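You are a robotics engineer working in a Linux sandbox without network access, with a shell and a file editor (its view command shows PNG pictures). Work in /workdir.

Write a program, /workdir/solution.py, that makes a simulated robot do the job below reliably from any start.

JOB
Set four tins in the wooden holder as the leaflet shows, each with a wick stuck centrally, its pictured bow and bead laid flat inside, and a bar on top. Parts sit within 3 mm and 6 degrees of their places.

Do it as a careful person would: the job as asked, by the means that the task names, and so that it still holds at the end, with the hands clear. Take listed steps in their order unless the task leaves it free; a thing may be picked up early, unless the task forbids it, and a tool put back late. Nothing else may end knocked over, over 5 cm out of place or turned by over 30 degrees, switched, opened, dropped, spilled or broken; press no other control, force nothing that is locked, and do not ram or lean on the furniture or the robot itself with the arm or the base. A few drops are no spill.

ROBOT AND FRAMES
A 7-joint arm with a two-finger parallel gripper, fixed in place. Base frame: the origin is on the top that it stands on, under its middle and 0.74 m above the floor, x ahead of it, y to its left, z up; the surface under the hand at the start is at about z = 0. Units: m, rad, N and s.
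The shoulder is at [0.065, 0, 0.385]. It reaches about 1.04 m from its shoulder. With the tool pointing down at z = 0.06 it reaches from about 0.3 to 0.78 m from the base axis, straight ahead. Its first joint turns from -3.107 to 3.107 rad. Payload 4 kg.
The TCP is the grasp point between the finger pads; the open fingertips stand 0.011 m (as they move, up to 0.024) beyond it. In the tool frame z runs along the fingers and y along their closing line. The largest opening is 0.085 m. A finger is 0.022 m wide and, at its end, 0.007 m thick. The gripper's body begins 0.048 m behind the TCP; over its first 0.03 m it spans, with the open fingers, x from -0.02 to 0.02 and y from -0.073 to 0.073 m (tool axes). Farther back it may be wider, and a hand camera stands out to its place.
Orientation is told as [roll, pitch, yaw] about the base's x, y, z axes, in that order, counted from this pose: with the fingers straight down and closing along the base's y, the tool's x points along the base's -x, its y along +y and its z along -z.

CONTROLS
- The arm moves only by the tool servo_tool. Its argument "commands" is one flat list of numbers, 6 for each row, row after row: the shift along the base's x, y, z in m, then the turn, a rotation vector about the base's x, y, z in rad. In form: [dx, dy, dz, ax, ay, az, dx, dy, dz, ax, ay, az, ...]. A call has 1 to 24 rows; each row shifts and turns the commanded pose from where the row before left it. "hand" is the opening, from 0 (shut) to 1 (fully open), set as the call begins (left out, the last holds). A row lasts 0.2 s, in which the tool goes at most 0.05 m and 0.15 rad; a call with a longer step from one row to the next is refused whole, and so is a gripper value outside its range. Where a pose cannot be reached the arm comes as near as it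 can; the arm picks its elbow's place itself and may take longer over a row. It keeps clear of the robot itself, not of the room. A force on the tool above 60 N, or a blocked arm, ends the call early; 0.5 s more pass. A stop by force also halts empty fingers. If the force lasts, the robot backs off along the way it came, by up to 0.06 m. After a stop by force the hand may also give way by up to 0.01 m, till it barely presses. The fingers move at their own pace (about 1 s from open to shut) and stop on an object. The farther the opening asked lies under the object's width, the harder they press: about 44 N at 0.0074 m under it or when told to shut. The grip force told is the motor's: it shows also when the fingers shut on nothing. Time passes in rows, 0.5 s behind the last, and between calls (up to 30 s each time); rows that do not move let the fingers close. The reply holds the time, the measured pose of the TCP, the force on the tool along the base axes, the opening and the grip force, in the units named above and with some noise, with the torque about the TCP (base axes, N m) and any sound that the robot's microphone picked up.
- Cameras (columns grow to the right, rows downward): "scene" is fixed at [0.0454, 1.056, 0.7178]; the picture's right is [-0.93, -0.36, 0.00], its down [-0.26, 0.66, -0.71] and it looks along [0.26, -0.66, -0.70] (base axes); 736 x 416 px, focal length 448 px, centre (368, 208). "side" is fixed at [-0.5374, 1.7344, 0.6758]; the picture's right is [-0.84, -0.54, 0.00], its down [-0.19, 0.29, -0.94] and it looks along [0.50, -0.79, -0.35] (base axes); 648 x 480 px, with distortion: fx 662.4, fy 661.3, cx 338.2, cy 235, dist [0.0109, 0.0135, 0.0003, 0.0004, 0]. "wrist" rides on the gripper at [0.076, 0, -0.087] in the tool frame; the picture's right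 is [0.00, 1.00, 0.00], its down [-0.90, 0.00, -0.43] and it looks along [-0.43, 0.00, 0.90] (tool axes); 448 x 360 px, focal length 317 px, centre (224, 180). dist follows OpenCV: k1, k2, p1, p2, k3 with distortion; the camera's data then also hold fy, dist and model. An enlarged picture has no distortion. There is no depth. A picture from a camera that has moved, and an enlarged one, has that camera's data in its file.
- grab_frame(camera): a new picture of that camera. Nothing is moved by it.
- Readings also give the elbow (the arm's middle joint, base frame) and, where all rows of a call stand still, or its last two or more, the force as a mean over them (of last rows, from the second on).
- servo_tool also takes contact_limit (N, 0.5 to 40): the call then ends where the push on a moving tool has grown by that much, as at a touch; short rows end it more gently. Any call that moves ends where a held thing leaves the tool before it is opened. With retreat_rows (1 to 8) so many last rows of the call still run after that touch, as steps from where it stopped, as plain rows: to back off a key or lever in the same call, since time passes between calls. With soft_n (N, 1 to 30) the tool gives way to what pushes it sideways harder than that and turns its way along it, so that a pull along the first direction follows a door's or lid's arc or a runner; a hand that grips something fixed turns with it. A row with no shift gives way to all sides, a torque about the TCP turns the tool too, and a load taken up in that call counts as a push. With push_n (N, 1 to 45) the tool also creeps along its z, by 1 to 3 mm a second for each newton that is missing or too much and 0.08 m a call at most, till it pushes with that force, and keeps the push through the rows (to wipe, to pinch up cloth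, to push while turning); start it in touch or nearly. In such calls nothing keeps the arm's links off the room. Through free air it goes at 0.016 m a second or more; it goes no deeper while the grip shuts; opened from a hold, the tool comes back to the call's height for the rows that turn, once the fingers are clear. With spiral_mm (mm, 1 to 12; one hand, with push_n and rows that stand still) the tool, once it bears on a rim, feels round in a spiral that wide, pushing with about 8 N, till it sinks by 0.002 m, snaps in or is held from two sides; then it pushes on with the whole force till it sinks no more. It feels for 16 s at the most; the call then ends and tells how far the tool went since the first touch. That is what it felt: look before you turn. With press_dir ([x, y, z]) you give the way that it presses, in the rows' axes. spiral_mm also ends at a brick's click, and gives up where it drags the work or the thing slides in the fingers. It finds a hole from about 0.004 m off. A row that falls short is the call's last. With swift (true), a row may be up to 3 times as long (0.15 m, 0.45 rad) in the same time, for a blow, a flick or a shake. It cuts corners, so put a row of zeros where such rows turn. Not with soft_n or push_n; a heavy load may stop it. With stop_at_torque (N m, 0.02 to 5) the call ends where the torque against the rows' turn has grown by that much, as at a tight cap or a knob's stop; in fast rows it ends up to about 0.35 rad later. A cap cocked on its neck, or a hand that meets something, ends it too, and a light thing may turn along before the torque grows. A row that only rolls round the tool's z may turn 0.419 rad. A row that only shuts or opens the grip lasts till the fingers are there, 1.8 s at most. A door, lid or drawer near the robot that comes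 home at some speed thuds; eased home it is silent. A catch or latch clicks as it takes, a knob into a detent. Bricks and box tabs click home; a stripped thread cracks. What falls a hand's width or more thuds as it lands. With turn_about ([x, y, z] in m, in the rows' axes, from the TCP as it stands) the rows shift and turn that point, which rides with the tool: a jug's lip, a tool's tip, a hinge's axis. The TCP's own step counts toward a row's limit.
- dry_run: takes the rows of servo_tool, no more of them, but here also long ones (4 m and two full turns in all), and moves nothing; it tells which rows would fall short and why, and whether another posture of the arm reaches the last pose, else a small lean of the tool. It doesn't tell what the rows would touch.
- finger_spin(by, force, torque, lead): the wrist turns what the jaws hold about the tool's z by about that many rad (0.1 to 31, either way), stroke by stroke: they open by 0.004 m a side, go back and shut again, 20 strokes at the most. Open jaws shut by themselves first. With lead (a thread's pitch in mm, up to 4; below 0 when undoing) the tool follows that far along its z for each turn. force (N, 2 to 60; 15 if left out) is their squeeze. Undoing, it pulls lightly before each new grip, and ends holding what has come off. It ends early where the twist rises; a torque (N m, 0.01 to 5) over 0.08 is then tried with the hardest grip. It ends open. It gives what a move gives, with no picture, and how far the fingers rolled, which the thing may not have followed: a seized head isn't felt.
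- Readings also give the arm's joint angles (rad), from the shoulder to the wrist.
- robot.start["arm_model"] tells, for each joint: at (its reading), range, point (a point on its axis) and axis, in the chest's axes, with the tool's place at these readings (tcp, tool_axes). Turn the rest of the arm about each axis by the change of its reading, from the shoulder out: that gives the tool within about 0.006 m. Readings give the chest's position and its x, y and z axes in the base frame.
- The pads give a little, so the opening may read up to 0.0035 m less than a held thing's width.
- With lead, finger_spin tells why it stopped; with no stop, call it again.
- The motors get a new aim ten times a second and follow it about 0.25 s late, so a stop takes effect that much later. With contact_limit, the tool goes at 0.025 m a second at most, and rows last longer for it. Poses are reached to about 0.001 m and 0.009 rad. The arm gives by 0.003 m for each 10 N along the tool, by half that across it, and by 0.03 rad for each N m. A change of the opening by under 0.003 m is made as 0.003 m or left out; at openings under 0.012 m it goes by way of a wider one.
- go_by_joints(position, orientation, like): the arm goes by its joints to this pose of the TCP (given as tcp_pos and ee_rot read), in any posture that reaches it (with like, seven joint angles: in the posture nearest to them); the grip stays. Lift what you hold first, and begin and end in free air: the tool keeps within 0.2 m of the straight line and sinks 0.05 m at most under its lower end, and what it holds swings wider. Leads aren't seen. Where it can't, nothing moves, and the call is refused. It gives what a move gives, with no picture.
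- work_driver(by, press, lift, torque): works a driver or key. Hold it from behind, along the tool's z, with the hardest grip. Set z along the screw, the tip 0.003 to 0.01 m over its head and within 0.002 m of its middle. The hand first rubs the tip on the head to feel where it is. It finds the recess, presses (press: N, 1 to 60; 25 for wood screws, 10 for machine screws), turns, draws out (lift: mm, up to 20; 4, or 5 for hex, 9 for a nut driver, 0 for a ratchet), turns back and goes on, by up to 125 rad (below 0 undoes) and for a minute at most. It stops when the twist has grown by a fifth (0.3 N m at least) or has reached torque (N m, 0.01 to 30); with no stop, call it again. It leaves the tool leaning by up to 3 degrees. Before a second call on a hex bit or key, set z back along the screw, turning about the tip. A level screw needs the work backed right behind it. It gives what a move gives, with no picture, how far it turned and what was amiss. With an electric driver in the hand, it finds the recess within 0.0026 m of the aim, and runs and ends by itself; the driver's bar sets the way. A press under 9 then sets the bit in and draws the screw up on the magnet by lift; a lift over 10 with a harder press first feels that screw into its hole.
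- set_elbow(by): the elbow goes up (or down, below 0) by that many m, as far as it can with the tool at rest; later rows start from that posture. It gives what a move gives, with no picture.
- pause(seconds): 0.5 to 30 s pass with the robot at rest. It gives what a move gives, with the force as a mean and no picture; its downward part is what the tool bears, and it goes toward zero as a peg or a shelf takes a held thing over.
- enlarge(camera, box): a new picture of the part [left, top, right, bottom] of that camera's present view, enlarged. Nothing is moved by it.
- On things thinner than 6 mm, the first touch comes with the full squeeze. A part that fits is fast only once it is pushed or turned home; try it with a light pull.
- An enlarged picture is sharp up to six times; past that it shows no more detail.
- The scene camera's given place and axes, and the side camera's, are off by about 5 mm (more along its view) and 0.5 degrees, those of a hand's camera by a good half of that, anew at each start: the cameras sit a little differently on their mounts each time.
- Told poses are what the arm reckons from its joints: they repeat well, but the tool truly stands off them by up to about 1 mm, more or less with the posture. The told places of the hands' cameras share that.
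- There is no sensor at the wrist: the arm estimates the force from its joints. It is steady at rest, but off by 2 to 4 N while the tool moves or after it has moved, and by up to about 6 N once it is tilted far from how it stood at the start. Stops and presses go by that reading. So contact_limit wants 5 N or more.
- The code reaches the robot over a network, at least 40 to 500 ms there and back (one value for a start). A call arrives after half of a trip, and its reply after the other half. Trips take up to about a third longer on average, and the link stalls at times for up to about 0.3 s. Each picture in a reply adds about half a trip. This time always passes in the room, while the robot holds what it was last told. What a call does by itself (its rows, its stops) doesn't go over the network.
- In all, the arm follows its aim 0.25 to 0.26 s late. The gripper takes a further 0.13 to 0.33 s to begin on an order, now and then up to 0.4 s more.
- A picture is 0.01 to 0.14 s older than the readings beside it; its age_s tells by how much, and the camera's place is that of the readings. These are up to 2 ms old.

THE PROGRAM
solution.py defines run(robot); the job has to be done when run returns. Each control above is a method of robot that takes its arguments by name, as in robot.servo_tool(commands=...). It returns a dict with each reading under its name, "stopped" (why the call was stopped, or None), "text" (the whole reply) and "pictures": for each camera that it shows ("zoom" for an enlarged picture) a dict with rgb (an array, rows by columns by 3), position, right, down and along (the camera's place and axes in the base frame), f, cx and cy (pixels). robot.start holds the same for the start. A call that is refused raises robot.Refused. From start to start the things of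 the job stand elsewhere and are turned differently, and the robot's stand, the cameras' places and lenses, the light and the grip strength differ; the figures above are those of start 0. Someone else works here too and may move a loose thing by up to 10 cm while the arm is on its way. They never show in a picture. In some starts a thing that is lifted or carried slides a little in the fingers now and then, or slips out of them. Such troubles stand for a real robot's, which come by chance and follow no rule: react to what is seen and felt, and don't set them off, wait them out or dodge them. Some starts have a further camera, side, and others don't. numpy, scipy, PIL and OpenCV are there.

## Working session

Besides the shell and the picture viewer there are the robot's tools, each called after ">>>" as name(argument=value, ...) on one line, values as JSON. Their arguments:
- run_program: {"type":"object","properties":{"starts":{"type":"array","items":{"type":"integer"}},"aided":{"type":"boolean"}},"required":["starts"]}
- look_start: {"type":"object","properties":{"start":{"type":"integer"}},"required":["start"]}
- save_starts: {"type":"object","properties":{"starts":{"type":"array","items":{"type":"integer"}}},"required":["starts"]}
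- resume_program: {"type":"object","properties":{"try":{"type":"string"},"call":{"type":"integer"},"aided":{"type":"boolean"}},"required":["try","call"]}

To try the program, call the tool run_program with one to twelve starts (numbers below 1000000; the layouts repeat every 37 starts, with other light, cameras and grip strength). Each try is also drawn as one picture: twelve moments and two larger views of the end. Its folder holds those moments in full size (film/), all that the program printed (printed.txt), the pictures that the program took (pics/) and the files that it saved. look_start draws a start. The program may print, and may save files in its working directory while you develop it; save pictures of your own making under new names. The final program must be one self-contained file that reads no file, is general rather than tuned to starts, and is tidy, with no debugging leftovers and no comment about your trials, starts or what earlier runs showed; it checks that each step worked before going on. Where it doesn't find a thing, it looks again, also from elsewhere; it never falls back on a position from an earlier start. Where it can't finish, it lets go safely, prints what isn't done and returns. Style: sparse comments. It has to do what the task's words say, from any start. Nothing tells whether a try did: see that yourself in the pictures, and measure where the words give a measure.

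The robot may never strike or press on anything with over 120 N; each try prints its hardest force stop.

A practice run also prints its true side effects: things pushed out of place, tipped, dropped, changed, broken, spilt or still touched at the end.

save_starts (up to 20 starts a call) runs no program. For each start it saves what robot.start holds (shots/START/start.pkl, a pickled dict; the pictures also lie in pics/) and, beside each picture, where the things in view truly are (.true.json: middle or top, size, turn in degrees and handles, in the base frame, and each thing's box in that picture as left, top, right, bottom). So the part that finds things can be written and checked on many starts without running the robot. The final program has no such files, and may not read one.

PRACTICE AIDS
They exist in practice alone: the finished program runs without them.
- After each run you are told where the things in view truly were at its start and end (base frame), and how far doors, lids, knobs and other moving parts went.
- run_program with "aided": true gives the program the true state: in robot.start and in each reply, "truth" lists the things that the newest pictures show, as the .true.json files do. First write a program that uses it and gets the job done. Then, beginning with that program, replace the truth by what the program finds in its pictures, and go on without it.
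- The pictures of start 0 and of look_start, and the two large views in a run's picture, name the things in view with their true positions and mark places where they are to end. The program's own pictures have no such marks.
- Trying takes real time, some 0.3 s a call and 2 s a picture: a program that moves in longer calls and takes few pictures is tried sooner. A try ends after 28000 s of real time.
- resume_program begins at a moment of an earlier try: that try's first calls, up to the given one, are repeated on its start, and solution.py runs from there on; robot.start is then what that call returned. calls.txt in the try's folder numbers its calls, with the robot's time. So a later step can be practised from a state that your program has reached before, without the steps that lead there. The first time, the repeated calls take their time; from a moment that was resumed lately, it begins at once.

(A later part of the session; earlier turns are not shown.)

```bash
cd /workdir; sed -n 1,620p src/g_job.py
```

```text
# ---------------------------------------------------------------- the job

# The places along the holder's x, from the middle of a pocket. The wick's tab tilts a bow that lies well over it,
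# so the wick and the bow each give way by a part of what is allowed.
PLACE = {"tin": 0.0, "wick": 0.0, "bow": 0.00935, "bead": -0.0126, "bar": 0.0}
WICK_OUT, BOW_DROP, BOW_OUTMOST, BOW_CLEAR, BEAD_CLEAR = -0.0018, 0.011, 0.0113, 0.0128, 0.0117
BAR_SEAT = TIN_H - 0.002
GOOD_FIT = {"tin": 0.55, "wick": 0.45, "bow": 0.55, "bead": 0.55, "bar": 0.4}
SURE_FIT = 0.8


class Slid(Trouble):
    """The part is still held, but no longer as it was taken."""


class NoGrip(Trouble):
    """The hand cannot get at a part where it lies."""


class Gone(Trouble):
    """A part that was put in its place is not to be seen there."""

    def __init__(self, part):
        super().__init__(f"the {part.kind} is not in its place")
        self.part = part


class Job:
    def __init__(self, robot):
        self.robot, self.arm = robot, Arm(robot)
        self.mount = np.zeros(7)
        self.holder = self.world = None
        self.done = {kind: [None] * 4 for kind in ("tin", "wick", "bow", "bead", "bar")}
        self.play = np.zeros((4, 3))  # how far each tin stands off the middle of its pocket
        self.label_errors = np.zeros((4, 3))  # how far off its place the camera shows each label
        self.bow_back = 0.0078  # how far behind a bow's middle the fingers meet it
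        self.held = self.grip = None
        self.lost = False  # whether things may lie elsewhere than they are known to
        self.ghosts, self.failed_grips, self.surveys = [], [], 0
        self.fetched, self.setbacks, self.redone, self.vain_presses = {}, Counter(), Counter(), Counter()
        self.unchecked, self.jolted = set(), set()  # pockets to look into; pockets whose wick may have come loose

    # ---- looking

    def picture(self):
        return View(self.robot.grab_frame(camera="wrist")["pictures"]["wrist"], self.arm.gap).mounted(self.mount)

    def enlarged(self, box):
        return self.robot.enlarge(camera="wrist", box=[int(round(x)) for x in box])["pictures"]["zoom"]

    def sharp_picture(self):
        h, w = self.robot.start["pictures"]["wrist"]["rgb"].shape[:2]
        tiles = [[self.enlarged([x, y, x + w / 2, y + h / 2]) for x in (0, w / 2)] for y in (0, h / 2)]
        return View(stitch(tiles), self.arm.gap).mounted(self.mount)

    def close_up(self, point, half):
        lens = self.robot.start["pictures"]["wrist"]
        size = np.array(lens["rgb"].shape[1::-1], float)
        d = CAMERA_AXES @ (self.arm.pose.into(point) - CAMERA_AT) - self.mount[:3]
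        reach = size / 2 * np.clip(2 * lens["f"] * half / d[2] / size[1], 1 / 6, 1)
        middle = np.clip([lens["cx"], lens["cy"]] + lens["f"] * d[:2] / d[2], reach, size - reach)
        return View(self.enlarged([*(middle - reach), *(middle + reach)]), self.arm.gap).mounted(self.mount)

    def refit(self, part, views, **options):
        if part.kind == "wick":
            return fit_wick(views, part, **options)
        if part.kind in ("bow", "bead"):
            fit = partial(fit_trinket, views, part, palette=self.world.palette, wicks=self.world.of("wick"))
            seen = fit(BOW_LOBES if part.kind == "bow" else BEAD_LOBES)
            if part.kind == "bow" and seen.score < 0.72 and not self.held:
                on_edge = replace(fit(ON_EDGE_LOBES), flat=False)
                return on_edge if on_edge.score > seen.score + 0.08 else seen
            return seen
        if part.kind == "bar":
            return fit_bar(views, part) if part.flat else self.world.grounded(fit_loose_bar(views, part, self.world.alone(part)))
        return fit_tin(views, part)

    def look_at(self, part, **options):
        """The part as the hand's camera shows it from where the hand is."""
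        view = self.close_up(part.middle, {"tin": 0.038, "wick": 0.034, "bar": 0.046}.get(part.kind, 0.02))
        if self.held and self.held.kind != part.kind:
            view.hide(hull_points(self.in_hand()))
        if part.kind == "wick":
            options = {"lift": 0.0003, "held": self.held is not None, **options}
        return self.refit(part, [view], **options)

    def go_look(self, point, slants, unlike=(), distance=0.205):
        """Takes the camera to the handiest place over a point; gives the level part of its line of sight."""
        clearance, options = self.world.obstacles(), []
        for (rank, slant), side in itertools.product(enumerate(np.radians(slants)), all_round()):
            pose, way = camera_pose(point, distance, side, slant), np.sin(slant) * unit(side)
            if within_reach(pose):
                likeness = sum(3 * ramp(np.linalg.norm(way - other), 0.55, 0.1) for other in unlike)
                options.append((strain(pose) + 0.15 * abs(pose.twist - self.arm.twist) + 0.2 * rank + likeness, pose, way))
        for _, pose, way in sorted(options, key=lambda option: option[0]):
            if clearance(pose, self.arm.gap) > 0.012:
                self.travel(pose)
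                return way
        raise Trouble("there is no place to look from")

    def look_round(self, point, half, count=2):
        """Close-ups of a place from several sides."""
        views, ways = [], []
        for _ in range(count):
            ways.append(self.go_look(point, (-25, 25, -15, 15, 0), ways))
            views.append(self.close_up(point, half))
        return views

    def inspect(self, k):
        """Looks straight down at pocket k and measures what is in it against its label; tells whether the tin holds litter."""
        world, tin, label = self.world, self.done["tin"][k], self.holder.out(LABELS[k], HOLDER_TOP)
        self.arm.open_to(FULL_GAP)
        self.go_look(world.pocket(k) - 0.003 * unit(self.holder.yaw) * bool(self.done["bow"][k]), (0,))
        view = self.close_up(label, 0.036)
        pixel = find_label(view, self.holder, k)
        if pixel is not None:
            self.label_errors[k] = view.ray_to(pixel, HOLDER_TOP) - label
        off, view = self.label_errors[k], self.close_up(tin.middle, 0.034)
        for kind in ("bar", "tin", "wick", "bow", "bead"):
            part, covered = self.done[kind][k] or self.stray(kind, k), self.done["bar"][k] is not None
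            if not part or (covered and kind == "wick"):
                continue
            seen = self.measure(replace(part, foot=part.foot + off, flat=True), self.close_up(part.middle, 0.05) if kind == "bar" else view, tin)
            shift = at_height(seen.foot - off - part.foot, 0.0)
            if not part.placed:
                if seen.score < SURE_FIT or np.linalg.norm(shift) > 0.005 or abs(self.twist_off(seen)) > 0.4:
                    continue
                world.parts = [p for p in world.parts if p.kind != kind or apart(p.foot, seen.foot) > 0.012] + [part]
                part.placed, self.done[kind][k] = True, part
            if seen.score < (SURE_FIT - 0.1 if kind == "bar" else GOOD_FIT[kind]):
                if not (covered and kind in ("bow", "bead")):
                    raise Gone(part)
                part.flat = False
                continue
            if kind == "wick" and self.done["bow"][k] and np.linalg.norm(shift) > 0.0009:
                self.jolted.add(k)
            for rider in [p for p in self.contents(k) if p.kind != "bar"] if part is tin else [part]:
                rider.foot = rider.foot + shift
            part.yaw, part.score, part.flat = seen.yaw, seen.score, seen.flat
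            if kind == "bar":
                view.hide(hull_points(seen))
        self.play[k] = tin.foot - world.pocket(k)
        if np.linalg.norm(self.play[k]) > 0.002:
            raise Gone(tin)
        for part in self.contents(k)[1:] + [bead for bead in world.of("bead", placed=False) if world.tin_at(bead.foot)]:
            view.hide(hull_points(part) + off)
        return gaudy_area(view, tin.foot + off, world.palette) > 50e-6

    def stray(self, kind, k):
        """A part that was lost sight of on its way to or from pocket k, as it would lie there."""
        part = self.fetched.get((kind, k))
        if not part or part in self.world.parts or kind == "wick" or not self.done["wick"][k]:
            return None
        return replace(part, foot=self.aim(kind, k), yaw=self.world.holder.yaw + np.pi / 2 * (kind == "bar"), placed=False)

    def measure(self, part, view, tin):
        """A part of a pocket, from above; a bow or a bead is searched for all over the tin."""
        if part.kind == "wick":
            return fit_tip(view, part)
        seen = self.refit(part, [view])
        if seen.score < 0.75 and part.kind in ("bow", "bead"):
            seen = max(seen, self.refit(spot_near(view, tin.foot, FLOOR_R, part, self.world.palette), [view]), key=lambda fit: fit.score)
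        return replace(seen, flat=sees_through(view, seen)) if part.kind == "bead" else seen

    def overview(self, holder):
        """Pictures of the bench round the holder from well above everything; each call takes others."""
        arm, views = self.arm, []
        arm.open_to(FULL_GAP)
        self.rise(0.31)
        stand = np.vstack([shell(*STAND, 0.02), shell(*POLE, 0.02)])
        frame = Frame(holder.origin, holder.yaw + 0.3 * np.sin(2.0 * self.surveys))
        for row, y in enumerate((-0.32, -0.16, 0.0, 0.16, 0.31)):
            for x in (0.19, 0.0, -0.19)[::1 - 2 * (row % 2)]:
                options = []
                for side, slant in itertools.product(all_round(), np.radians([0, 10, -10, 20, -20, 30, -30])):
                    pose = camera_pose(frame.out([x, y]), 0.41 / np.cos(slant), side, slant)
                    pose = pose.moved(max(0.0, 0.285 - lowest(pose, body_boxes(arm.gap) + finger_boxes(arm.gap))) * UP)
                    over_bench = min(apart(pose.wrist + SHOULDER, p) for p in np.linspace(SHOULDER, holder.origin, 5)) < 0.3
                    if within_reach(pose) and over_bench and apart(pose.p, holder.origin) < 0.42:
                        habit = 0.15 * abs(pose.twist - 0.8 * np.sin(2.5 * self.surveys)) + 0.1 * abs(pose.twist - arm.twist)
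                        options.append((4 * abs(slant) + habit + ramp(arm_slopes(pose)[0], 0.22, 0.08), pose))
                for _, pose in sorted(options, key=lambda option: option[0]):
                    path = sweep(arm.pose, arm.twist, pose)
                    if all(box_gap(p.into(stand), body_boxes(arm.gap)) > 0.03 for p in path[len(path) // 3:]):
                        arm.follow(path)
                        arm.raise_elbow()
                        if arm.wound(0.9):
                            arm.unwind()
                        arm.rest(1)
                        views.append(self.sharp_picture())
                        break
        self.surveys += 1
        return views

    def find_the_holder(self):
        arm, picture = self.arm, self.robot.start["pictures"]["scene"]
        for swing in (0.4, -0.8, 0.0):
            holder, score = find_holder(View(picture), SHOULDER, 0.8, 0.004, np.radians(np.arange(0, 360, 4)))
            if score > 0.72:
                return holder
            self.rise(0.33)
            aside = carried(arm.pose, Part("", SHOULDER), SHOULDER, swing)
            self.check(arm.follow(line(arm.pose, aside)))
            picture = self.robot.grab_frame(camera="scene")["pictures"]["scene"]
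        raise Trouble("the holder was not found")

    def first_look(self):
        """Finds the holder and calibrates the hand's camera on its labels; gives the pictures of the bench."""
        holder = self.find_the_holder()
        for retries in (2, 1, 0):
            views = self.overview(holder)
            matches = [find_holder(view, holder.origin, 0.04, 0.0015, holder.yaw + np.radians(quarter + np.arange(-6, 6.1, 1.5)))
                       for view in showing(views, holder.origin)[:3] for quarter in (0, 90, 180, 270)]
            holder = max([(holder, 0.0)] + matches, key=lambda match: match[1])[0]
            try:
                self.apply(*calibrate(views, holder), views)
                return views
            except Trouble:
                if not retries:
                    raise

    def get_bearings(self):
        """Maps the bench, with the calibration refined from near the holder."""
        views = self.first_look()
        self.world = World(views, self.holder)
        near, clearance = [], self.world.obstacles()
        for twist, slant, distance, aside in ((0, 0, 0.27, 0), (1.3, -0.35, 0.3, 0.03), (2.4, -0.05, 0.25, 0),
                                              (1.2, 0.1, 0.36, -0.09), (0, -0.45, 0.3, 0), (-1.2, 0.1, 0.33, 0.09),
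                                              (-2.4, -0.27, 0.28, 0), (-1.4, 0, 0.24, 0)):
            side = heading(self.holder.origin - SHOULDER) + twist
            pose = camera_pose(Frame(self.holder.origin, side).out([-0.02, aside], HOLDER_TOP), distance, side, slant)
            if within_reach(pose) and clearance(pose, FULL_GAP) > 0.02:
                self.travel(pose)
                near.append(self.picture())
        self.apply(*calibrate(views + near, self.holder), views)
        self.world.map(views)
        self.take_stock(views)
        self.apply(*calibrate(views + near, self.holder, self.feel_level()), views)

    def feel_level(self):
        """The bench's height as the shut fingers feel it on the floors of the empty pockets, or None."""
        arm, rises = self.arm, []
        arm.open_to(0.0)
        for k in range(4):
            pose = self.handiest([pad_on(self.world.pocket(k), tool_axes(side), 0.0) for side in self.holder.yaw + all_round(4)])
            if self.world.obstacles()(pose.moved(0.012 * UP), 0.0) > 0.002:
                self.travel(pose.moved(0.03 * UP))
                self.approach(pose, -UP, 0.006)
                if self.feel(-0.011 * UP) and abs(arm.pose.p[2] - pose.p[2]) < 0.003:
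                    rises.append(arm.pose.p[2] - pose.p[2])
                self.check(arm.shift(0.03 * UP))
        return arm.level + np.median(rises) if rises else None

    def apply(self, mount, holder, views):
        self.mount, self.holder, self.arm.level = mount, holder, mount[6]
        if self.world:
            self.world.holder = holder
        self.arm.note(self.arm.reply)
        for view in views:
            view.mounted(mount)

    def look_again(self):
        """Maps the bench anew. What is not where it was may have fallen there, any side up."""
        world, views = self.world, self.overview(self.holder)
        upright = [part for part in world.parts if part.flat]
        world.map(views)
        self.take_stock(views)
        self.lost = False
        for part in world.parts:
            if part.kind in ("bow", "bead", "bar") and not part.placed:
                part.flat = part.flat and any(other.kind == part.kind and apart(other.foot, part.foot) < 0.002 for other in upright)

    def take_stock(self, views):
        """Lists anew all the parts that are not in their places."""
< truncated lines 275-347 >
...s(arm.gap) + load) > 0.012
                   for steps in (1, 3) for pose in sweep(up, arm.twist, over, steps)):
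                break
        self.check(arm.follow(line(arm.pose, up) + [up] + sweep(up, arm.twist, over) + [over] + line(over, goal)))
        arm.raise_elbow()

    def travel(self, goal):
        arm, bearing = self.arm, heading(self.world.holder.origin - SHOULDER)
        for _ in range(3):
            if arm.wound():
                self.fly(Pose(at_height(SHOULDER + 0.37 * unit(bearing), 0.2), tool_axes(bearing + np.clip(arm.twist, -2.5, 2.5))))
                self.check(arm.unwind())
            self.fly(goal)
            if arm.at(goal, 0.06, 0.3) and not arm.at(goal, 0.002, 0.015):
                self.check(arm.follow(line(arm.pose, goal)))
            if arm.at(goal, 0.005, 0.05) and not arm.wound():
                break
        if not arm.at(goal, 0.005, 0.05):
            raise Trouble("the arm did not reach its pose")

    def approach(self, goal, way, last=0.008):
        """Goes along `way` to `last` before a pose and lines up with it there."""
        before = goal.moved(-last * way)
        self.check(self.arm.follow(line(self.arm.pose, before, 0.015)))
        self.check(self.arm.settle(before))

    def close_in(self, goal, way=None):
        """Goes down beside a pose and then sideways into it, to be exact along that way or the holder's x."""
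        arm, way = self.arm, -unit(self.holder.yaw) if way is None else way
        for _ in range(5):
            self.check(arm.shift(at_height(goal.p - 0.0016 * way - arm.pose.p, 0.0)))
            self.approach(goal.moved(-0.0016 * way), -UP, 0.0)
            self.check(arm.shift(at_height(goal.p - arm.pose.p, 0.0)))
            if abs((goal.p - arm.pose.p) @ way) < 0.0003 and apart(goal.p, arm.pose.p) < 0.0007:
                break

    def feel(self, by):
        """Goes on gently; tells whether that ended at a touch. A true touch stops the hand twice, or holds it back."""
        arm, way = self.arm, by / np.linalg.norm(by)
        goal, touch = arm.pose.p + by, None
        while arm.shift(by, 0.003, contact_limit=5):
            if self.held and not self.holding():
                raise Trouble(f"the {self.held.kind} slipped out")
            left = (goal - arm.pose.p) @ way
            if left < 0.0015 or (touch is not None and touch - left < 0.001):
                return True
            by, touch = left * way, left
        left = (goal - arm.pose.p) @ way
        if left > 0.0016:
            self.check(arm.shift(-left * way))
        return left > 0.0016

    def holding(self):
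        return abs(self.arm.gap - self.grip.width) < (0.0012 if self.grip.width < 0.01 else 0.0022)

    # ---- taking

    def aim(self, kind, k):
        """Where a part is to go in pocket k: halfway between what the pocket and what the tin ask for."""
        if kind == "tin":
            return self.world.pocket(k)
        tin = self.done["tin"][k]
        frame, floor = Frame(tin.foot - self.play[k] / 2, self.world.holder.yaw), tin.foot[2] + TIN_FLOOR
        if kind == "wick":
            return frame.out([frame.into(tin.foot)[0] + WICK_OUT, 0], floor)
        x, y = frame.into(self.done["wick"][k].foot)
        if kind == "bar":
            return frame.out([max(0.7 * x, -0.0015), y], tin.foot[2] + BAR_SEAT)
        if kind == "bead":
            return frame.out([min(x - BEAD_CLEAR, -0.012), frame.into(tin.foot)[1]], floor)
        return frame.out([min(x + BOW_CLEAR, BOW_OUTMOST), y / 2], floor)

    def places(self, part, grip, k):
        """How the part may end in pocket k, as (foot, yaw)."""
        yaws = {"tin": all_round(), "bow": [0.0], "bar": [np.pi / 2, -np.pi / 2],
                "wick": part.yaw - heading(grip.pose.axes[:, 0]) + np.array([np.pi / 2, -np.pi / 2]),
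                "bead": [part.yaw - heading(grip.pose.p - part.foot)]}[part.kind]
        return [(self.aim(part.kind, k), self.world.holder.yaw + yaw) for yaw in yaws]

    def best_pose(self, part, grip, places, skip=()):
        """The easiest of the poses that bring the part to one of the places, with its cost and place."""
        clearance, best = self.world.obstacles([part, *skip]), (np.inf, None, None)
        poses = [(carried(grip.pose, part, *place), place) for place in places]
        for pose, place in sorted(poses, key=lambda option: strain(option[0])):
            if strain(pose) < best[0] and within_reach(pose) and within_reach(pose.moved(0.06 * UP)):
                rises = (0.012, 0.03) if part.kind != "tin" and self.world.on_holder(place[0]) else (0, 0.025)
                cost = strain(pose) + risk(min(clearance(pose.moved(rise * UP), grip.wide) for rise in rises))
                best = min(best, (cost, pose, place), key=lambda option: option[0])
        return best

    def sight(self, k):
        """Looks at the tin of pocket k from where the hand is; what is in the tin goes with it."""
        tin = self.done["tin"][k]
        before = tin.foot
        self.update(tin, self.look_at(tin))
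        for part in self.contents(k)[1:]:
            part.foot = part.foot + tin.foot - before
        return tin

    def contents(self, k):
        return [parts[k] for parts in self.done.values() if parts[k]]

    def plan(self, parts, k):
        """The part and grip that promise the safest way to pocket k; with k None, to anywhere."""
        def misgiving(pose):
            return sum(np.linalg.norm(pose.p - failed.p) < 0.008 and np.linalg.norm(pose.axes - failed.axes) < 0.6
                       for failed in self.failed_grips)

        options = [(grip.cost + strain(grip.pose) + (0 if grip.direct else 2) + misgiving(grip.pose), part, grip)
                   for part in parts for grip in GRIPS[part.kind](part, self.world)
                   if within_reach(grip.pose) and within_reach(grip.hover)]
        clearances, rated = {part: self.world.obstacles([part]) for part in parts}, []
        for cost, part, grip in sorted(options, key=lambda option: option[0]):
            if len(rated) >= 4 and cost > sorted(option[0] for option in rated)[3]:
                break
            lifted = 0.004 * (part.lying and not grip.rights)
            cost += risk(min(clearances[part](grip.pose.backed(back), grip.wide) for back in (lifted, 0.02, 0.04, 0.065)))
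            if grip.direct and k is not None:
                placing = self.best_pose(part, grip, self.places(part, grip, k), self.contents(k))[0]
                grip.direct = placing < 4
                cost += placing if grip.direct else 2
            rated.append((cost, part, grip))
        for cost, part, grip in sorted(rated, key=lambda option: option[0])[:12]:
            if cost < 14 and self.arm.can_follow(sweep(self.arm.pose, self.arm.twist, grip.hover)[::2] + [grip.hover, grip.pose]):
                return part, grip
        raise NoGrip(f"there is no way to take a {parts[0].kind}")

    def update(self, part, seen):
        if seen.score < GOOD_FIT[part.kind]:
            self.ghosts.append(replace(part))
            raise Trouble(f"a {part.kind} is not where it was")
        part.foot, part.yaw, part.axis, part.score, part.flat = seen.foot, seen.yaw, seen.axis, seen.score, seen.flat

    def take(self, parts, k):
        arm = self.arm
        part, grip = self.plan(parts, k)
        if part.lying:
            self.update(part, fit_lying_wick(self.look_round(part.middle, 0.06), part))
            part, grip = self.plan([part], k)
        for _ in range(3):
            arm.open_to(grip.wide)
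            self.travel(grip.hover)
            if not part.flat and part.kind != "bead":
                break
            planned = replace(part)
            self.update(part, self.look_at(part))
            grip.pose = carried(grip.pose, planned, at_height(part.foot, planned.foot[2]), part.yaw)
            if apart(part.foot, planned.foot) < 0.003 and abs(wrap(part.yaw - planned.yaw)) < 0.12:
                break
            part, grip = self.plan([part], k)
        else:
            raise Trouble(f"a {part.kind} does not hold still")
        way = grip.pose.axes[:, 2]
        self.failed_grips.append(grip.pose)
        self.approach(grip.pose, way, {"tin": 0.02, "wick": 0.012 if part.lying else 0.026}.get(part.kind, 0.014))
        touched = self.feel(grip.pose.p - arm.pose.p)
        if part.lying and grip.pose.into(part.middle)[2] > 0 and not touched and lowest(grip.pose, finger_boxes(0.0023)) < self.world.floor(part.middle) + 0.001:
            touched = self.feel(-0.002 * UP)
        if touched and arm.pose.p[2] - grip.pose.p[2] > 0.003:
            arm.shift(-0.05 * way)
            raise Trouble(f"something is in the way of a {part.kind}")
        self.check(arm.shift(0.0005 * UP) if touched else arm.settle(grip.pose))
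        arm.open_to(grip.squeeze)
        arm.rest(2)
        self.held, self.grip = part, grip
        if abs(arm.gap - grip.width) < grip.doubt:
            grip.width = arm.gap
        if not self.holding():
            self.let_go()
            raise Trouble(f"the grip on a {part.kind} failed")
        grip.pose = arm.pose
        self.lift(part)
        self.failed_grips.pop()

    def lift(self, part):
        arm, world = self.arm, self.world
        if part.kind == "wick" and not part.lying and world.tin_at(part.foot):
            # Its glue holds the tin's weight, but gives way to a shove.
            for by in (0.0005 * UP, -0.0045 * unit(self.holder.yaw), 0.0035 * unit(self.holder.yaw)):
                self.check(arm.shift(by, 0.002))
        elif part.kind == "wick" and not part.lying and part.foot[2] == POCKET_FLOOR:
            # Near the pocket's wall the tab would catch under it.
            inward = min((world.pocket(k) - part.foot for k in range(4)), key=np.linalg.norm)
            self.check(arm.shift(normal(inward) * max(0.0, np.linalg.norm(inward) - 0.012), 0.003))
        self.check(arm.shift(0.012 * UP, 0.006))
        self.check(arm.shift(0.03 * (UP if world.on_holder(part.middle) else -arm.pose.axes[:, 2]), 0.015))
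        if not self.holding():
            raise Trouble(f"the {part.kind} slipped out")

    def in_hand(self):
        """Where the held part would be if it had stayed as it was taken."""
        part, spin = self.held, self.arm.pose.axes @ self.grip.pose.axes.T
        return replace(part, foot=self.arm.pose.out(self.grip.pose.into(part.foot)), axis=spin @ part.axis,
                       yaw=heading(spin @ unit(part.yaw)))

    def line_up(self, foot, yaw=None):
        """Looks at the held part; gives the pose that brings it to its place."""
        expected = self.in_hand()
        seen = self.look_at(expected)
        if not self.holding():
            raise Trouble(f"the {seen.kind} slipped out")
        slack = 0.002 if seen.kind in ("bow", "bead") else 0.004
        if seen.score < 0.8 * GOOD_FIT[seen.kind] or apart(seen.foot, expected.foot) > slack:
            raise Slid(f"the {seen.kind} has slid in the fingers")
        return carried(self.arm.pose, replace(seen, foot=at_height(seen.foot, expected.foot[2])), foot,
                       seen.yaw if yaw is None else yaw)

    def release(self, by):
        """Opens the fingers by so much, and by more if they stay on the part."""
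        arm, before = self.arm, self.arm.gap
        self.held = None
        for extra in (0.0, 0.0015, 0.003):
            arm.open_to(before + by + extra)
            arm.rest(1)
            if arm.gap > min(before + 0.002, FULL_GAP - 0.001):
                break

    def let_go(self, by=None):
        """Opens the fingers, unless they are empty, and draws them back."""
        if self.arm.gap > self.grip.squeeze + 0.0004:
            self.release(by or max(self.grip.wide - self.grip.width, 0.004))
        self.held = None
        self.check(self.arm.shift(-0.065 * self.arm.pose.axes[:, 2], 0.012))

    # ---- putting down

    def free_spots(self, part):
        """Bare places on the bench with room all round, the handiest first."""
        world = self.world
        spots = world.holder.out(lattice((-0.3, -0.3), (0.3, 0.3), 0.02))
        room = cKDTree(world.others(part)[:, :2]).query(spots[:, :2])[0] - (0.01 if part.kind == "bead" else 0.03)
        out = np.linalg.norm((spots - SHOULDER)[:, :2], axis=1)
        costs = (4 * ramp(room, 0.07 if part.lying else 0.045, 0.01) + 10 * np.maximum(abs(out - 0.47) - 0.1, 0)
                 + 2 * np.linalg.norm(spots - part.foot, axis=1) + np.linalg.norm(spots - world.holder.origin, axis=1))
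        return [spots[k] for k in np.argsort(costs) if room[k] > 0.012 and not world.cluttered(spots[k])
                and world.floor(spots[k]) == 0]

    def park(self):
        """Sets the held part down on the bench, where it can be taken in a better grip."""
        arm, part, grip = self.arm, self.held, self.grip
        goal, height = part, 0.0
        if grip.rights:
            spin, pivot = righting(part), part.foot if part.lying else part.middle
            grip = replace(grip, pose=Pose(pivot + spin @ (grip.pose.p - pivot), spin @ grip.pose.axes))
            goal = replace(part, axis=UP.copy())
            if not part.lying:
                under = min(lowest(grip.pose, finger_boxes(grip.width)), lowest(grip.pose, body_boxes(grip.wide)) - 0.004)
                height = max(0.001, part.foot[2] - under)
        elif part.lying:
            height = max(TAB_R, part.foot[2] - lowest(grip.pose, finger_boxes(grip.width)))
        best = (np.inf, None, None)
        for rank, spot in enumerate(self.free_spots(part)[:40:3]):
            places = [(at_height(spot - goal.lying * WICK_H / 2 * unit(a), height + 0.0007), a) for a in all_round(12)]
            if goal.lying or (part.kind in ("bow", "bar") and not grip.rights):
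                places = [place for place in places if self.handy(laid(goal, *place), part, well=True)]
            cost, pose, place = self.best_pose(goal, grip, places, [part])
            best = min(best, (cost + 0.05 * rank, pose, place), key=lambda option: option[0])
            if best[0] < 0.3 + 0.05 * rank:
                break
        if best[0] > 4:
            raise Trouble(f"there is no room to set a {part.kind} down")
        _, pose, (foot, yaw) = best
        self.travel(pose.moved(0.025 * UP))
        self.approach(pose, -UP, 0.01)
        self.feel(pose.p - (0.003 if part.kind == "bead" else 0) * UP - arm.pose.p)
        part.flat = part.flat and part.kind != "bead"
        rests = laid(goal, foot + 0.022 * (part.kind == "bow" and grip.rights) * unit(yaw), yaw)
        part.foot, part.yaw, part.axis = rests.foot, yaw, rests.axis
        self.let_go()

    def handy(self, part, itself, well=False):
        """Whether a part that lay so could be taken at all, or well in the grip that it needs next."""
        clearance = self.world.obstacles([itself])
        return any(within_reach(grip.pose) and within_reach(grip.hover)
```

```bash
cd /workdir; cat src/a_head.py
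```

```text
"""Sets four candle tins in their holder, each with a wick, a bow, a bead and a bar."""
import itertools
from collections import Counter
from dataclasses import dataclass, field, replace
from functools import cached_property, partial

import cv2
import numpy as np
from scipy import ndimage
from scipy.optimize import least_squares
from scipy.spatial import cKDTree
from scipy.spatial.transform import Rotation

UP = np.array([0.0, 0.0, 1.0])

# Sizes in metres. The holder's x runs from a label to its pocket, its y along the bars.
HOLDER_LOW, HOLDER_HIGH, HOLDER_TOP = np.array([-0.099, -0.0885]), np.array([0.0885, 0.0885]), 0.014
POCKETS = np.array([[-0.046, 0.043], [0.046, 0.043], [0.046, -0.043], [-0.046, -0.043]])
POCKET_R, POCKET_FLOOR = 0.026, 0.006
LABELS, LABEL_HALF = POCKETS + [-0.041, 0.0], np.array([0.0076, 0.024])
DISCS, SYMBOLS = LABELS + [0.0, -0.0134], LABELS + [0.0, 0.0091]
TIN_R, TIN_FOOT_R, TIN_H, TIN_FLOOR, FLOOR_R = 0.029, 0.023, 0.026, 0.002, 0.0221
WICK_H, TAB_R, STEM_R = 0.054, 0.0075, 0.00115
BAR_HALF, BAR_H = np.array([0.038, 0.007]), 0.011
BEAD_R, BEAD_MID, BEAD_H, BORE_R = 0.0074, 0.007, 0.014, 0.0009
BOW_HALF, BOW_H = np.array([0.0065, 0.0115]), 0.008


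class Trouble(Exception):
    """A step did not work out."""


def unit(angle):
    return np.array([np.cos(angle), np.sin(angle), 0.0])


def normal(v):
    return v / (np.linalg.norm(v, axis=-1, keepdims=True) + 1e-12)


def wrap(angle):
    return (angle + np.pi) % (2 * np.pi) - np.pi


def heading(v):
    return np.arctan2(v[1], v[0])


def turn(rotvec):
    return Rotation.from_rotvec(rotvec).as_matrix()


def at_height(p, z):
    return np.array([p[0], p[1], z])


def apart(a, b):
    return float(np.hypot(a[0] - b[0], a[1] - b[1]))


def all_round(count=24):
    return np.arange(count) * 2 * np.pi / count


def ring(radius, z, n=36):
    a = all_round(n)
    return np.column_stack([radius * np.cos(a), radius * np.sin(a), np.full(n, z)])


def corners(low, high):
    return np.array(list(itertools.product(*zip(low, high))), float)


def lattice(low, high, step):
    axes = [np.linspace(a, b, int(np.ceil((b - a) / step)) + 1) for a, b in zip(low, high)]
    return np.stack(np.meshgrid(*axes), -1).reshape(-1, len(axes))


@dataclass
class Frame:
    """A place and a heading on the bench."""
    origin: np.ndarray
    yaw: float = 0.0

    def out(self, local, z=0.0):
        local = np.asarray(local, float)
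        return (at_height(self.origin, z) + local[..., :1] * unit(self.yaw)
                + local[..., 1:2] * unit(self.yaw + np.pi / 2))

    def into(self, points):
        d = np.asarray(points)[..., :2] - self.origin[:2]
        return np.stack([d @ unit(self.yaw)[:2], d @ unit(self.yaw + np.pi / 2)[:2]], -1)


class Grid:
    """A square raster about the origin of a frame; columns follow its x and rows its y."""

    def __init__(self, frame, half, step):
        self.frame, self.step, self.mid = frame, step, int(round(half / step))
        axis = np.arange(-self.mid, self.mid + 1) * step
        self.local = np.stack(np.meshgrid(axis, axis), -1)
        self.shape = self.local.shape[:2]

    def points(self, z):
        return self.frame.out(self.local, z)

    def place(self, col, row, z=0.0):
        return self.frame.out((np.array([col, row]) - self.mid) * self.step, z)

    def cell(self, points):
        return self.frame.into(points) / self.step + self.mid
```

```bash
cd /workdir; sed -n 274,348p src/g_job.py
```

```text
        """Lists anew all the parts that are not in their places."""
        world = self.world
        world.parts = [part for part in world.parts if part.placed]
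        area, palette = world.area, world.palette

        def fitted(spots):
            spots = [replace(p, foot=at_height(p.foot, world.floor(p.foot))) for p in spots if not world.cluttered(p.foot)]
            return [self.refit(p, showing(views, p.foot + 0.01 * UP)[:4]) for p in spots[:150]]

        def keep(found, most=4):
            for part in sorted(found, key=lambda part: -part.score):
                others = world.of(part.kind)
                known, disproved = (sum(apart(part.middle, other.middle) < 0.009 for other in group) for group in (others, self.ghosts))
                if part.score > GOOD_FIT[part.kind] and len(others) < most and not known and disproved < 2:
                    world.parts.append(part)

        keep(fitted(spot_tins(views, area, palette)))
        keep(fitted(spot_bars(views, area, palette, world.holder)))
        if len(world.of("wick")) < 4:
            keep([world.grounded(wick) for wick in fitted(spot_standing_wicks(views, area, palette)) if wick.score > 0.55])
        if len(world.of("wick")) < 4:
            keep([fit_lying_wick(showing(views, wick.middle)[:4], wick)
                  for wick in spot_lying_wicks(views, area, palette) if not world.cluttered(wick.middle)])
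        low = spot_trinkets(views, Grid(*area, 0.0008), 0.009, palette)
        high = spot_trinkets(views, Grid(world.holder, 0.12, 0.0008), HOLDER_TOP + 0.006, palette)
        keep(fitted([p for p in low if world.floor(p.foot) < HOLDER_TOP] + [p for p in high if world.floor(p.foot) > TRAY_FLOOR]), most=12)
        missing = [kind for kind in ("bar", "wick") if len(world.of(kind)) < 4]
        near = self.holder_views() if missing else []
        if "bar" in missing:
            fits = [(fit_loose_bar(near, rod), rod.score) for rod in spot_rods(near, "bar", world)]
            keep([replace(bar, score=bar.score * score) for bar, score in fits])
        if "wick" in missing:
            keep([fit_lying_wick(near, rod) for rod in spot_rods(near, "wick", world)])

    def holder_views(self):
        """Sharp pictures of the holder from four sides, with the wicks and bars that are in their places masked."""
        views, ways = [], []
        for _ in range(4):
            ways.append(self.go_look(self.holder.origin + 0.02 * UP, (-20, 20, -12, 12, 0), ways, 0.3))
            views.append(self.sharp_picture())
        for view, part in itertools.product(views, self.world.of("bar", placed=True)):
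            view.hide(hull_points(part))
        for view, part in itertools.product(views, self.world.of("wick", placed=True)):
            view.hide(np.vstack([part.foot + ring(0.002, z, 8) for z in (0.0, WICK_H)]))
        return views

    # ---- moving

    def check(self, stopped):
        if stopped:
            raise Trouble(f"the arm was stopped: {stopped}")

    def load(self):
        if self.held is None:
            return []
        local = self.grip.pose.into(np.vstack([body_points(self.held), self.held.foot]))
        return [(local.min(0), local.max(0))]

    def rise(self, height):
        """Goes up to a height; where the arm meets something, it first comes nearer to its stand."""
        arm = self.arm
        for _ in range(3):
            stopped = arm.shift(max(0.0, height - arm.pose.p[2]) * UP, 0.03)
            if not stopped:
                break
            arm.shift(0.025 * unit(heading(-arm.pose.wrist)), 0.01)
        self.check(stopped)

    def fly(self, goal):
        """Goes to a pose no higher than the things on the way demand."""
        arm, load, clearance = self.arm, self.load(), self.world.obstacles([self.held], berth=0.008)
        for height in np.arange(min(arm.pose.p[2], goal.p[2], 0.33), 0.34, 0.012):
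            up, over = arm.pose.above(height), goal.above(height)
            if all(clearance(pose, arm.gap, load) > 0.007 and lowest(pose, finger_boxes(arm.gap) + load) > 0.012
                   for steps in (1, 3) for pose in sweep(up, arm.twist, over, steps)):
```

```bash
cd /workdir; sed -n 620,930p src/g_job.py
```

```text
        return any(within_reach(grip.pose) and within_reach(grip.hover)
                   and (not well or ((grip.direct or grip.rights) and strain(grip.pose) < (0.3 if part.flat else 0.9)))
                   and min(clearance(p, grip.wide) for p in (grip.pose.backed(0.004 * (not well)), grip.hover)) > 0.004 * well
                   for grip in GRIPS[part.kind](part, self.world))

    def carry_over(self, k, rise):
        """Brings the held part above its place in pocket k; gives that place."""
        _, pose, place = self.best_pose(self.held, self.grip, self.places(self.held, self.grip, k), self.contents(k))
        if pose is None:
            raise Slid(f"the {self.held.kind} cannot reach its place in this grip")
        self.travel(pose.moved(rise * UP))
        return place

    def touch_down(self, k):
        """Sets the held wick on the tin's floor until it is seen to stand in its place there."""
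        arm, tin = self.arm, self.sight(k)
        goal = self.line_up(self.aim("wick", k))
        level = goal.p[2]
        for attempt in range(5):
            self.close_in(goal.moved(0.003 * UP))
            if not self.feel(-0.009 * UP) or abs(arm.pose.p[2] - level) > 0.005:
                raise Slid("the wick does not meet the tin's floor where it should")
            self.sight(k)
            aim = self.aim("wick", k)
            seen = self.look_at(replace(self.in_hand(), foot=at_height(self.in_hand().foot, aim[2])))
            if seen.score < 0.36:
                raise Slid("the wick has slid in the fingers")
            if inside(Frame(aim, self.world.holder.yaw).into(seen.foot), np.array([0.0003, 0.0006]) * (1 + attempt / 4)):
                break
            goal = arm.pose.moved(at_height(aim - seen.foot, 0.0))
            if attempt < 4:
                self.check(arm.shift(0.002 * UP))
        if arm.pose.p[2] > level + 0.0015 and not self.done["bow"][k]:
            raise Gone(tin)  # it stands on the pocket's edge
        return at_height(seen.foot, aim[2])

    def put_tin(self, k):
        foot, _ = self.carry_over(k, 0.02)
        self.seat(self.line_up(foot))
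        return foot, 0.0

    def seat(self, goal):
        """Lowers the held tin into its pocket and lets go."""
        self.approach(goal, -UP, 0.011)
        self.feel(goal.p - 0.002 * UP - self.arm.pose.p)
        if self.arm.pose.p[2] > goal.p[2] + 0.003:
            raise Slid("the tin does not go into its pocket")
        self.let_go(0.01)

    def put_wick(self, k):
        """A wick that is held the least bit askew does not stick; it is then let stand, to be pressed from above."""
        self.carry_over(k, 0.035)
        self.jolted.discard(k)
        try:
            foot = self.touch_down(k)
            self.press(0.002)
            if not self.lifts_tin(k):
                foot = self.touch_down(k)
                self.jolted.add(k)
        except Trouble:
            foot = at_height(self.in_hand().foot, self.aim("wick", k)[2])
            if not self.holding() or not self.lifts_tin(k):
                raise
        self.let_go(0.012)
        return foot, 0.0

    def press(self, depth):
        self.check(self.arm.shift(-depth * UP, 0.001))
        self.arm.rest(12)
        self.check(self.arm.shift(max(0.0, depth - 0.0015) * UP, 0.002))

    def lifts_tin(self, k, height=0.011):
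        """Lifts the held wick a little; if the tin comes up with it, lowers that again."""
        arm, tin, low = self.arm, self.done["tin"][k], self.arm.pose
        self.check(arm.shift(height * UP, 0.002))
        view, merits = [self.close_up(tin.middle, 0.042)], []
        for by in (arm.pose.p - low.p, 0.0):
            seen = fit_rim(view, replace(tin, foot=tin.foot + by), (0.002, 0.001))
            merits.append(seen.score - apart(seen.foot, tin.foot + by) / 0.005)
        if merits[0] > merits[1]:
            self.check(arm.shift(low.p + 0.11 * height * UP - arm.pose.p, 0.002))
        return merits[0] > merits[1]

    def put_bow(self, k):
        """The fingers straddle the wick and drop the bow from as low as they fit into the tin."""
        arm = self.arm
        _, yaw = self.carry_over(k, 0.064)
        tin = self.sight(k)
        foot = Frame(tin.foot, yaw).out([BOW_DROP, 0], tin.foot[2] + TIN_FLOOR)
        goal = self.line_up(foot + 0.0108 * UP, yaw)
        self.approach(goal, -UP, 0.056)
        self.approach(goal, -UP, 0.018)
        if self.feel(goal.p - arm.pose.p) and arm.pose.p[2] > goal.p[2] + 0.004:
            raise Slid("the bow does not go into the tin")
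        bow = self.held
        for by in (0.003, 0.0045):
            self.release(by)
            arm.open_to(0.016)
            if arm.gap < 0.02:
                break
            self.check(arm.shift(0.002 * UP))
        self.check(arm.shift(0.065 * UP, 0.012))
        if arm.gap > 0.02:
            self.held = bow
            raise Slid("the bow has stayed in the fingers")
        return foot, yaw

    def put_bead(self, k):
        """The fingers stay just above the bow. With the tin's wall close behind them, they open by the least they can."""
        arm = self.arm
        self.carry_over(k, 0.064)
        self.sight(k)
        foot = self.aim("bead", k)
        goal = self.line_up(foot + 0.001 * UP)
        over_bow = BOW_H + 0.0012 + 0.0005 * bool(self.tilt(self.done["bow"][k], k))
        self.close_in(goal.above(foot[2] + over_bow + tip_reach(arm.gap)))
        if not self.holding():
            raise Trouble("the bead slipped out")
        self.release(0.004)
        self.check(arm.shift(0.0055 * UP + 0.0005 * unit(self.world.holder.yaw), 0.002))
        arm.open_to(arm.gap - 0.0036)  # lest they wedge in the tin and lift it
        self.check(arm.shift(0.065 * UP, 0.008))
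        return foot, 0.0

    def put_bar(self, k):
        """The least push on the tin would set its bead rolling, so the bar is let go just above the rim."""
        arm, wick = self.arm, self.done["wick"][k]
        _, yaw = self.carry_over(k, 0.042)
        self.sight(k)
        foot = self.aim("bar", k)
        goal = self.line_up(foot + 0.0022 * UP, yaw)
        self.close_in(goal.moved((wick.foot[2] + WICK_H + 0.001 - foot[2]) * UP))
        if self.feel((goal.p[2] - arm.pose.p[2]) * UP) and arm.pose.p[2] > goal.p[2] + 0.003:
            self.check(arm.shift(0.035 * UP))
            raise Slid("the bar does not go over the wick")
        if apart(goal.p, arm.pose.p) > 0.0005:
            self.check(arm.shift(0.7 * at_height(goal.p - arm.pose.p, 0.0)))
        self.let_go(0.004)
        return foot, yaw

    # ---- checking and correcting

    def twist_off(self, part):
        """How far a part is turned from its place."""
        yaw = part.yaw - self.world.holder.yaw
        return {"bow": wrap(yaw), "bar": wrap(2 * yaw - np.pi) / 2}.get(part.kind, 0.0)

    def tilt(self, part, k):
        """How far the wick's tab may tilt a bow whose tails lie on it."""
        wick = self.done["wick"][k]
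        out = apart(part.foot, wick.foot) if wick and part.kind == "bow" else np.inf
        return 0.00105 / (min(out, BOW_CLEAR) - 0.0013) if out < BOW_CLEAR + 0.0003 else 0.0

    def skew(self, part, k):
        """The share of the allowed angle that a part is off."""
        return np.hypot(self.twist_off(part), self.tilt(part, k)) / np.radians(6)

    def offset(self, part, k):
        """The share of the allowed distance that a part is off its place, by the pocket or by the tin."""
        place = self.done["tin"][k].foot + PLACE[part.kind] * unit(self.world.holder.yaw)
        off = max(apart(part.foot, place), apart(part.foot, place - self.play[k]))
        return np.hypot(off, 0.0013 * (part.kind == "bow")) / 0.003

    def misfit(self, part, k):
        return max(self.offset(part, k), self.skew(part, k)) if part.flat else np.inf

    def handiest(self, poses):
        return min(poses, key=lambda pose: strain(pose) + 0.05 * abs(pose.twist - self.arm.twist) + 9 * (not within_reach(pose)))

    def push(self, k):
        """Shoves a bow outward with the edges of the fingers, astride the wick and just above its tab."""
        arm, bow, wick, way = self.arm, self.done["bow"][k], self.done["wick"][k], unit(self.holder.yaw)

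        def behind(foot, axes):
            spot = wick.foot + ((foot - wick.foot) @ way - self.bow_back) * way + 0.003 * UP
            return pad_on(spot, axes, 0.007, PAD_HALF * np.sign(axes[:, 0] @ way))

        axes = self.handiest([behind(bow.foot, pitched(self.holder.yaw + flip, lean)) for flip, lean in ((0, -15), (np.pi, 15))]).axes
        arm.open_to(0.007)
        self.travel(behind(bow.foot, axes).moved(0.06 * UP))
        tin = self.sight(k)
        aim, start = self.aim("bow", k), behind(bow.foot - 0.0014 * way, axes)
        was, reached, goal = (bow.foot - tin.foot) @ way, -np.inf, behind(aim, axes).p
        self.approach(start, -UP, 0.012)
        self.feel(start.p - arm.pose.p)
        for _ in range(6 if arm.pose.p[2] < start.p[2] + 0.001 else 0):
            # The joints stick and jump, so each shove is aimed a little short.
            self.check(arm.shift(((goal - arm.pose.p) @ way - 0.0003) * way))
            reached = max(reached, (arm.pose.p - goal) @ way)
            self.check(arm.shift(-0.0016 * way))
            if reached > -0.0002:
                break
        self.check(arm.shift(0.06 * UP, 0.012))
        expected = max(was, (aim - tin.foot) @ way + reached)
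        bow.foot = bow.foot + (expected - was) * way
        self.inspect(k)
        if expected > was:
            lies = (bow.foot - tin.foot) @ way
            self.bow_back += np.clip((0.5 if lies > was + 0.0003 else 1.0) * (lies - expected), -0.0005, 0.0005)

    def drag(self, k):
        """Presses the fingertips on the bow, astride the wick, and draws it toward its place."""
        arm, bow, wick = self.arm, self.done["bow"][k], self.done["wick"][k]
        shift = at_height(self.aim("bow", k) - bow.foot, 0.0)
        way = shift / np.linalg.norm(shift)
        slips_off_tab = 0.0005 * (apart(bow.foot, wick.foot) < 0.0122 and shift @ way > 0.0012)
        shift, spin = way * min(0.004, shift @ way - slips_off_tab), np.clip(-self.twist_off(bow), -0.25, 0.25)
        along = heading(bow.foot + shift / 2 - wick.foot) - spin / 2
        spot = bow.foot + 0.0055 * unit(along) + (BOW_H - 0.0002) * UP
        start = self.handiest([pad_on(spot, tool_axes(along + flip), 0.0105, edge) for flip, edge in ((0, PAD_HALF), (np.pi, -PAD_HALF))])
        arm.open_to(0.0105)
        self.travel(start.moved(0.056 * UP))
        self.approach(start.moved(-0.001 * way), -UP, 0.004)
        self.check(arm.shift(0.0007 * way))
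        if self.feel(-0.008 * UP):
            goal = carried(arm.pose, bow, bow.foot + shift, bow.yaw + spin)
            self.check(arm.shift(-0.0009 * UP))
            halfway = Pose(at_height(goal.p - 0.5 * shift, arm.pose.p[2]), goal.axes)
            if abs(spin) > 0.02 or shift @ way > 0.002:
                self.check(arm.follow(line(arm.pose, halfway, 0.001)))
            self.check(arm.glide(goal, way))
            bow.foot, bow.yaw = bow.foot + shift, bow.yaw + spin
        self.check(arm.shift(0.06 * UP, 0.016))
        self.jolted.add(k)
        self.inspect(k)

    def press_again(self, k):
        """Presses a wick home with a fingertip on its end. Unless that would set a bead rolling, it is then tried."""
        arm, wick = self.arm, self.done["wick"][k]
        axes = self.handiest([Pose(wick.foot + WICK_H * UP, tool_axes(self.holder.yaw + side)) for side in all_round(4)]).axes
        arm.open_to(0.0)
        self.travel(pad_on(wick.foot + (WICK_H + 0.02) * UP, axes, 0.0))
        self.approach(pad_on(wick.foot + WICK_H * UP + 0.003 * axes[:, 1], axes, 0.0), -UP, 0.004)
        if self.feel(-0.009 * UP):
            self.press(0.002)
        self.check(arm.shift(0.004 * UP, 0.001))
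        self.check(arm.shift(0.02 * UP))
        self.jolted.discard(k)
        if not self.done["bead"][k] and not self.sticks(k):
            self.vain_presses[k] += 1
            if self.vain_presses[k] % (4 if self.done["bow"][k] else 2):
                self.jolted.add(k)
            else:
                self.withdraw(k, "wick", "bow")
        self.inspect(k)

    def sticks(self, k):
        """Takes a wick where it stands, to see whether its tin comes up with it."""
        arm, wick = self.arm, self.done["wick"][k]

        def on_stem(axes):
            return pad_on(wick.foot + 0.042 * UP, axes, 0.0023, back=0.01)

        axes = self.handiest([on_stem(tool_axes(self.holder.yaw + side)) for side in (0, np.pi)]).axes
        arm.open_to(0.018)
        self.travel(on_stem(axes).moved(0.04 * UP))
        self.sight(k)
        self.close_in(on_stem(axes), axes[:, 1])
        try:
            arm.open_to(0.0)
            arm.rest(2)
            self.sight(k)
            low = arm.pose
            if self.lifts_tin(k, 0.004):
                return True
            self.check(arm.shift(low.p - arm.pose.p, 0.002))
            return False
        finally:
            self.release(0.012)
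            arm.shift(0.05 * UP, 0.012)

    def off_centre(self, k):
        """How far a tin stands from where it leaves its wick and its bow the most to spare."""
        wick, tin = self.done["wick"][k], self.done["tin"][k]
        return self.play[k] - np.clip(at_height(tin.foot + WICK_OUT * unit(self.holder.yaw) - wick.foot, 0.0) / 2, -0.0004, 0.0004)

    def centre(self, k):
        """Shuts the fingers on a tin's rim, which pushes it back to the middle of its pocket."""
        arm, tin, off = self.arm, self.done["tin"][k], self.off_centre(k)
        spot, way = at_height(self.world.pocket(k), tin.foot[2] + TIN_H - 0.0005), normal(at_height(off, 0.0))
        start = self.handiest([pad_on(spot, tool_axes(heading(way) + side), 0.057, back=0.009) for side in (np.pi / 2, -np.pi / 2)])
        arm.open_to(0.066)
        self.travel(start.moved(0.045 * UP))
        self.approach(start, -UP, 0.0)
        goal = self.look_at(tin).foot - off
        for retries in (2, 1, 0):
            arm.open_to(0.055)
            arm.rest(2)
            miss = np.clip((goal - self.look_at(tin).foot) @ way, -0.0015, 0.0015)
            self.release(0.008)
            if abs(miss) < 0.0003 or not retries:
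                break
            self.close_in(arm.pose.moved(miss * way), way)
        self.check(arm.shift(0.05 * UP, 0.016))
        self.inspect(k)

    def roll(self, bead, by):
        """Rolls a bead along under the shut fingertips; tells whether there was room for that."""
        arm, top, clearance = self.arm, bead.foot + BEAD_H * UP, self.world.obstacles([bead])
        starts = [pad_on(top - by / 2, tool_axes(heading(by) + flip), 0.0) for flip in (0, np.pi)]
        starts = [pose for pose in starts if all(within_reach(p) and clearance(p, 0.0) > 0.003 for p in (pose, pose.moved(2 * by)))]
        if not starts or self.world.floor(bead.foot + by + 0.008 * normal(by)) != bead.foot[2]:
            return False
        start = self.handiest(starts)
        arm.open_to(0.0)
        self.travel(start.moved(0.02 * UP))
        self.approach(start, -UP, 0.004)
        self.feel(-0.008 * UP)
        self.check(arm.shift(-0.0006 * UP))
        self.check(arm.shift(2 * by, 0.002))
        self.check(arm.shift(0.003 * UP, 0.001))
```

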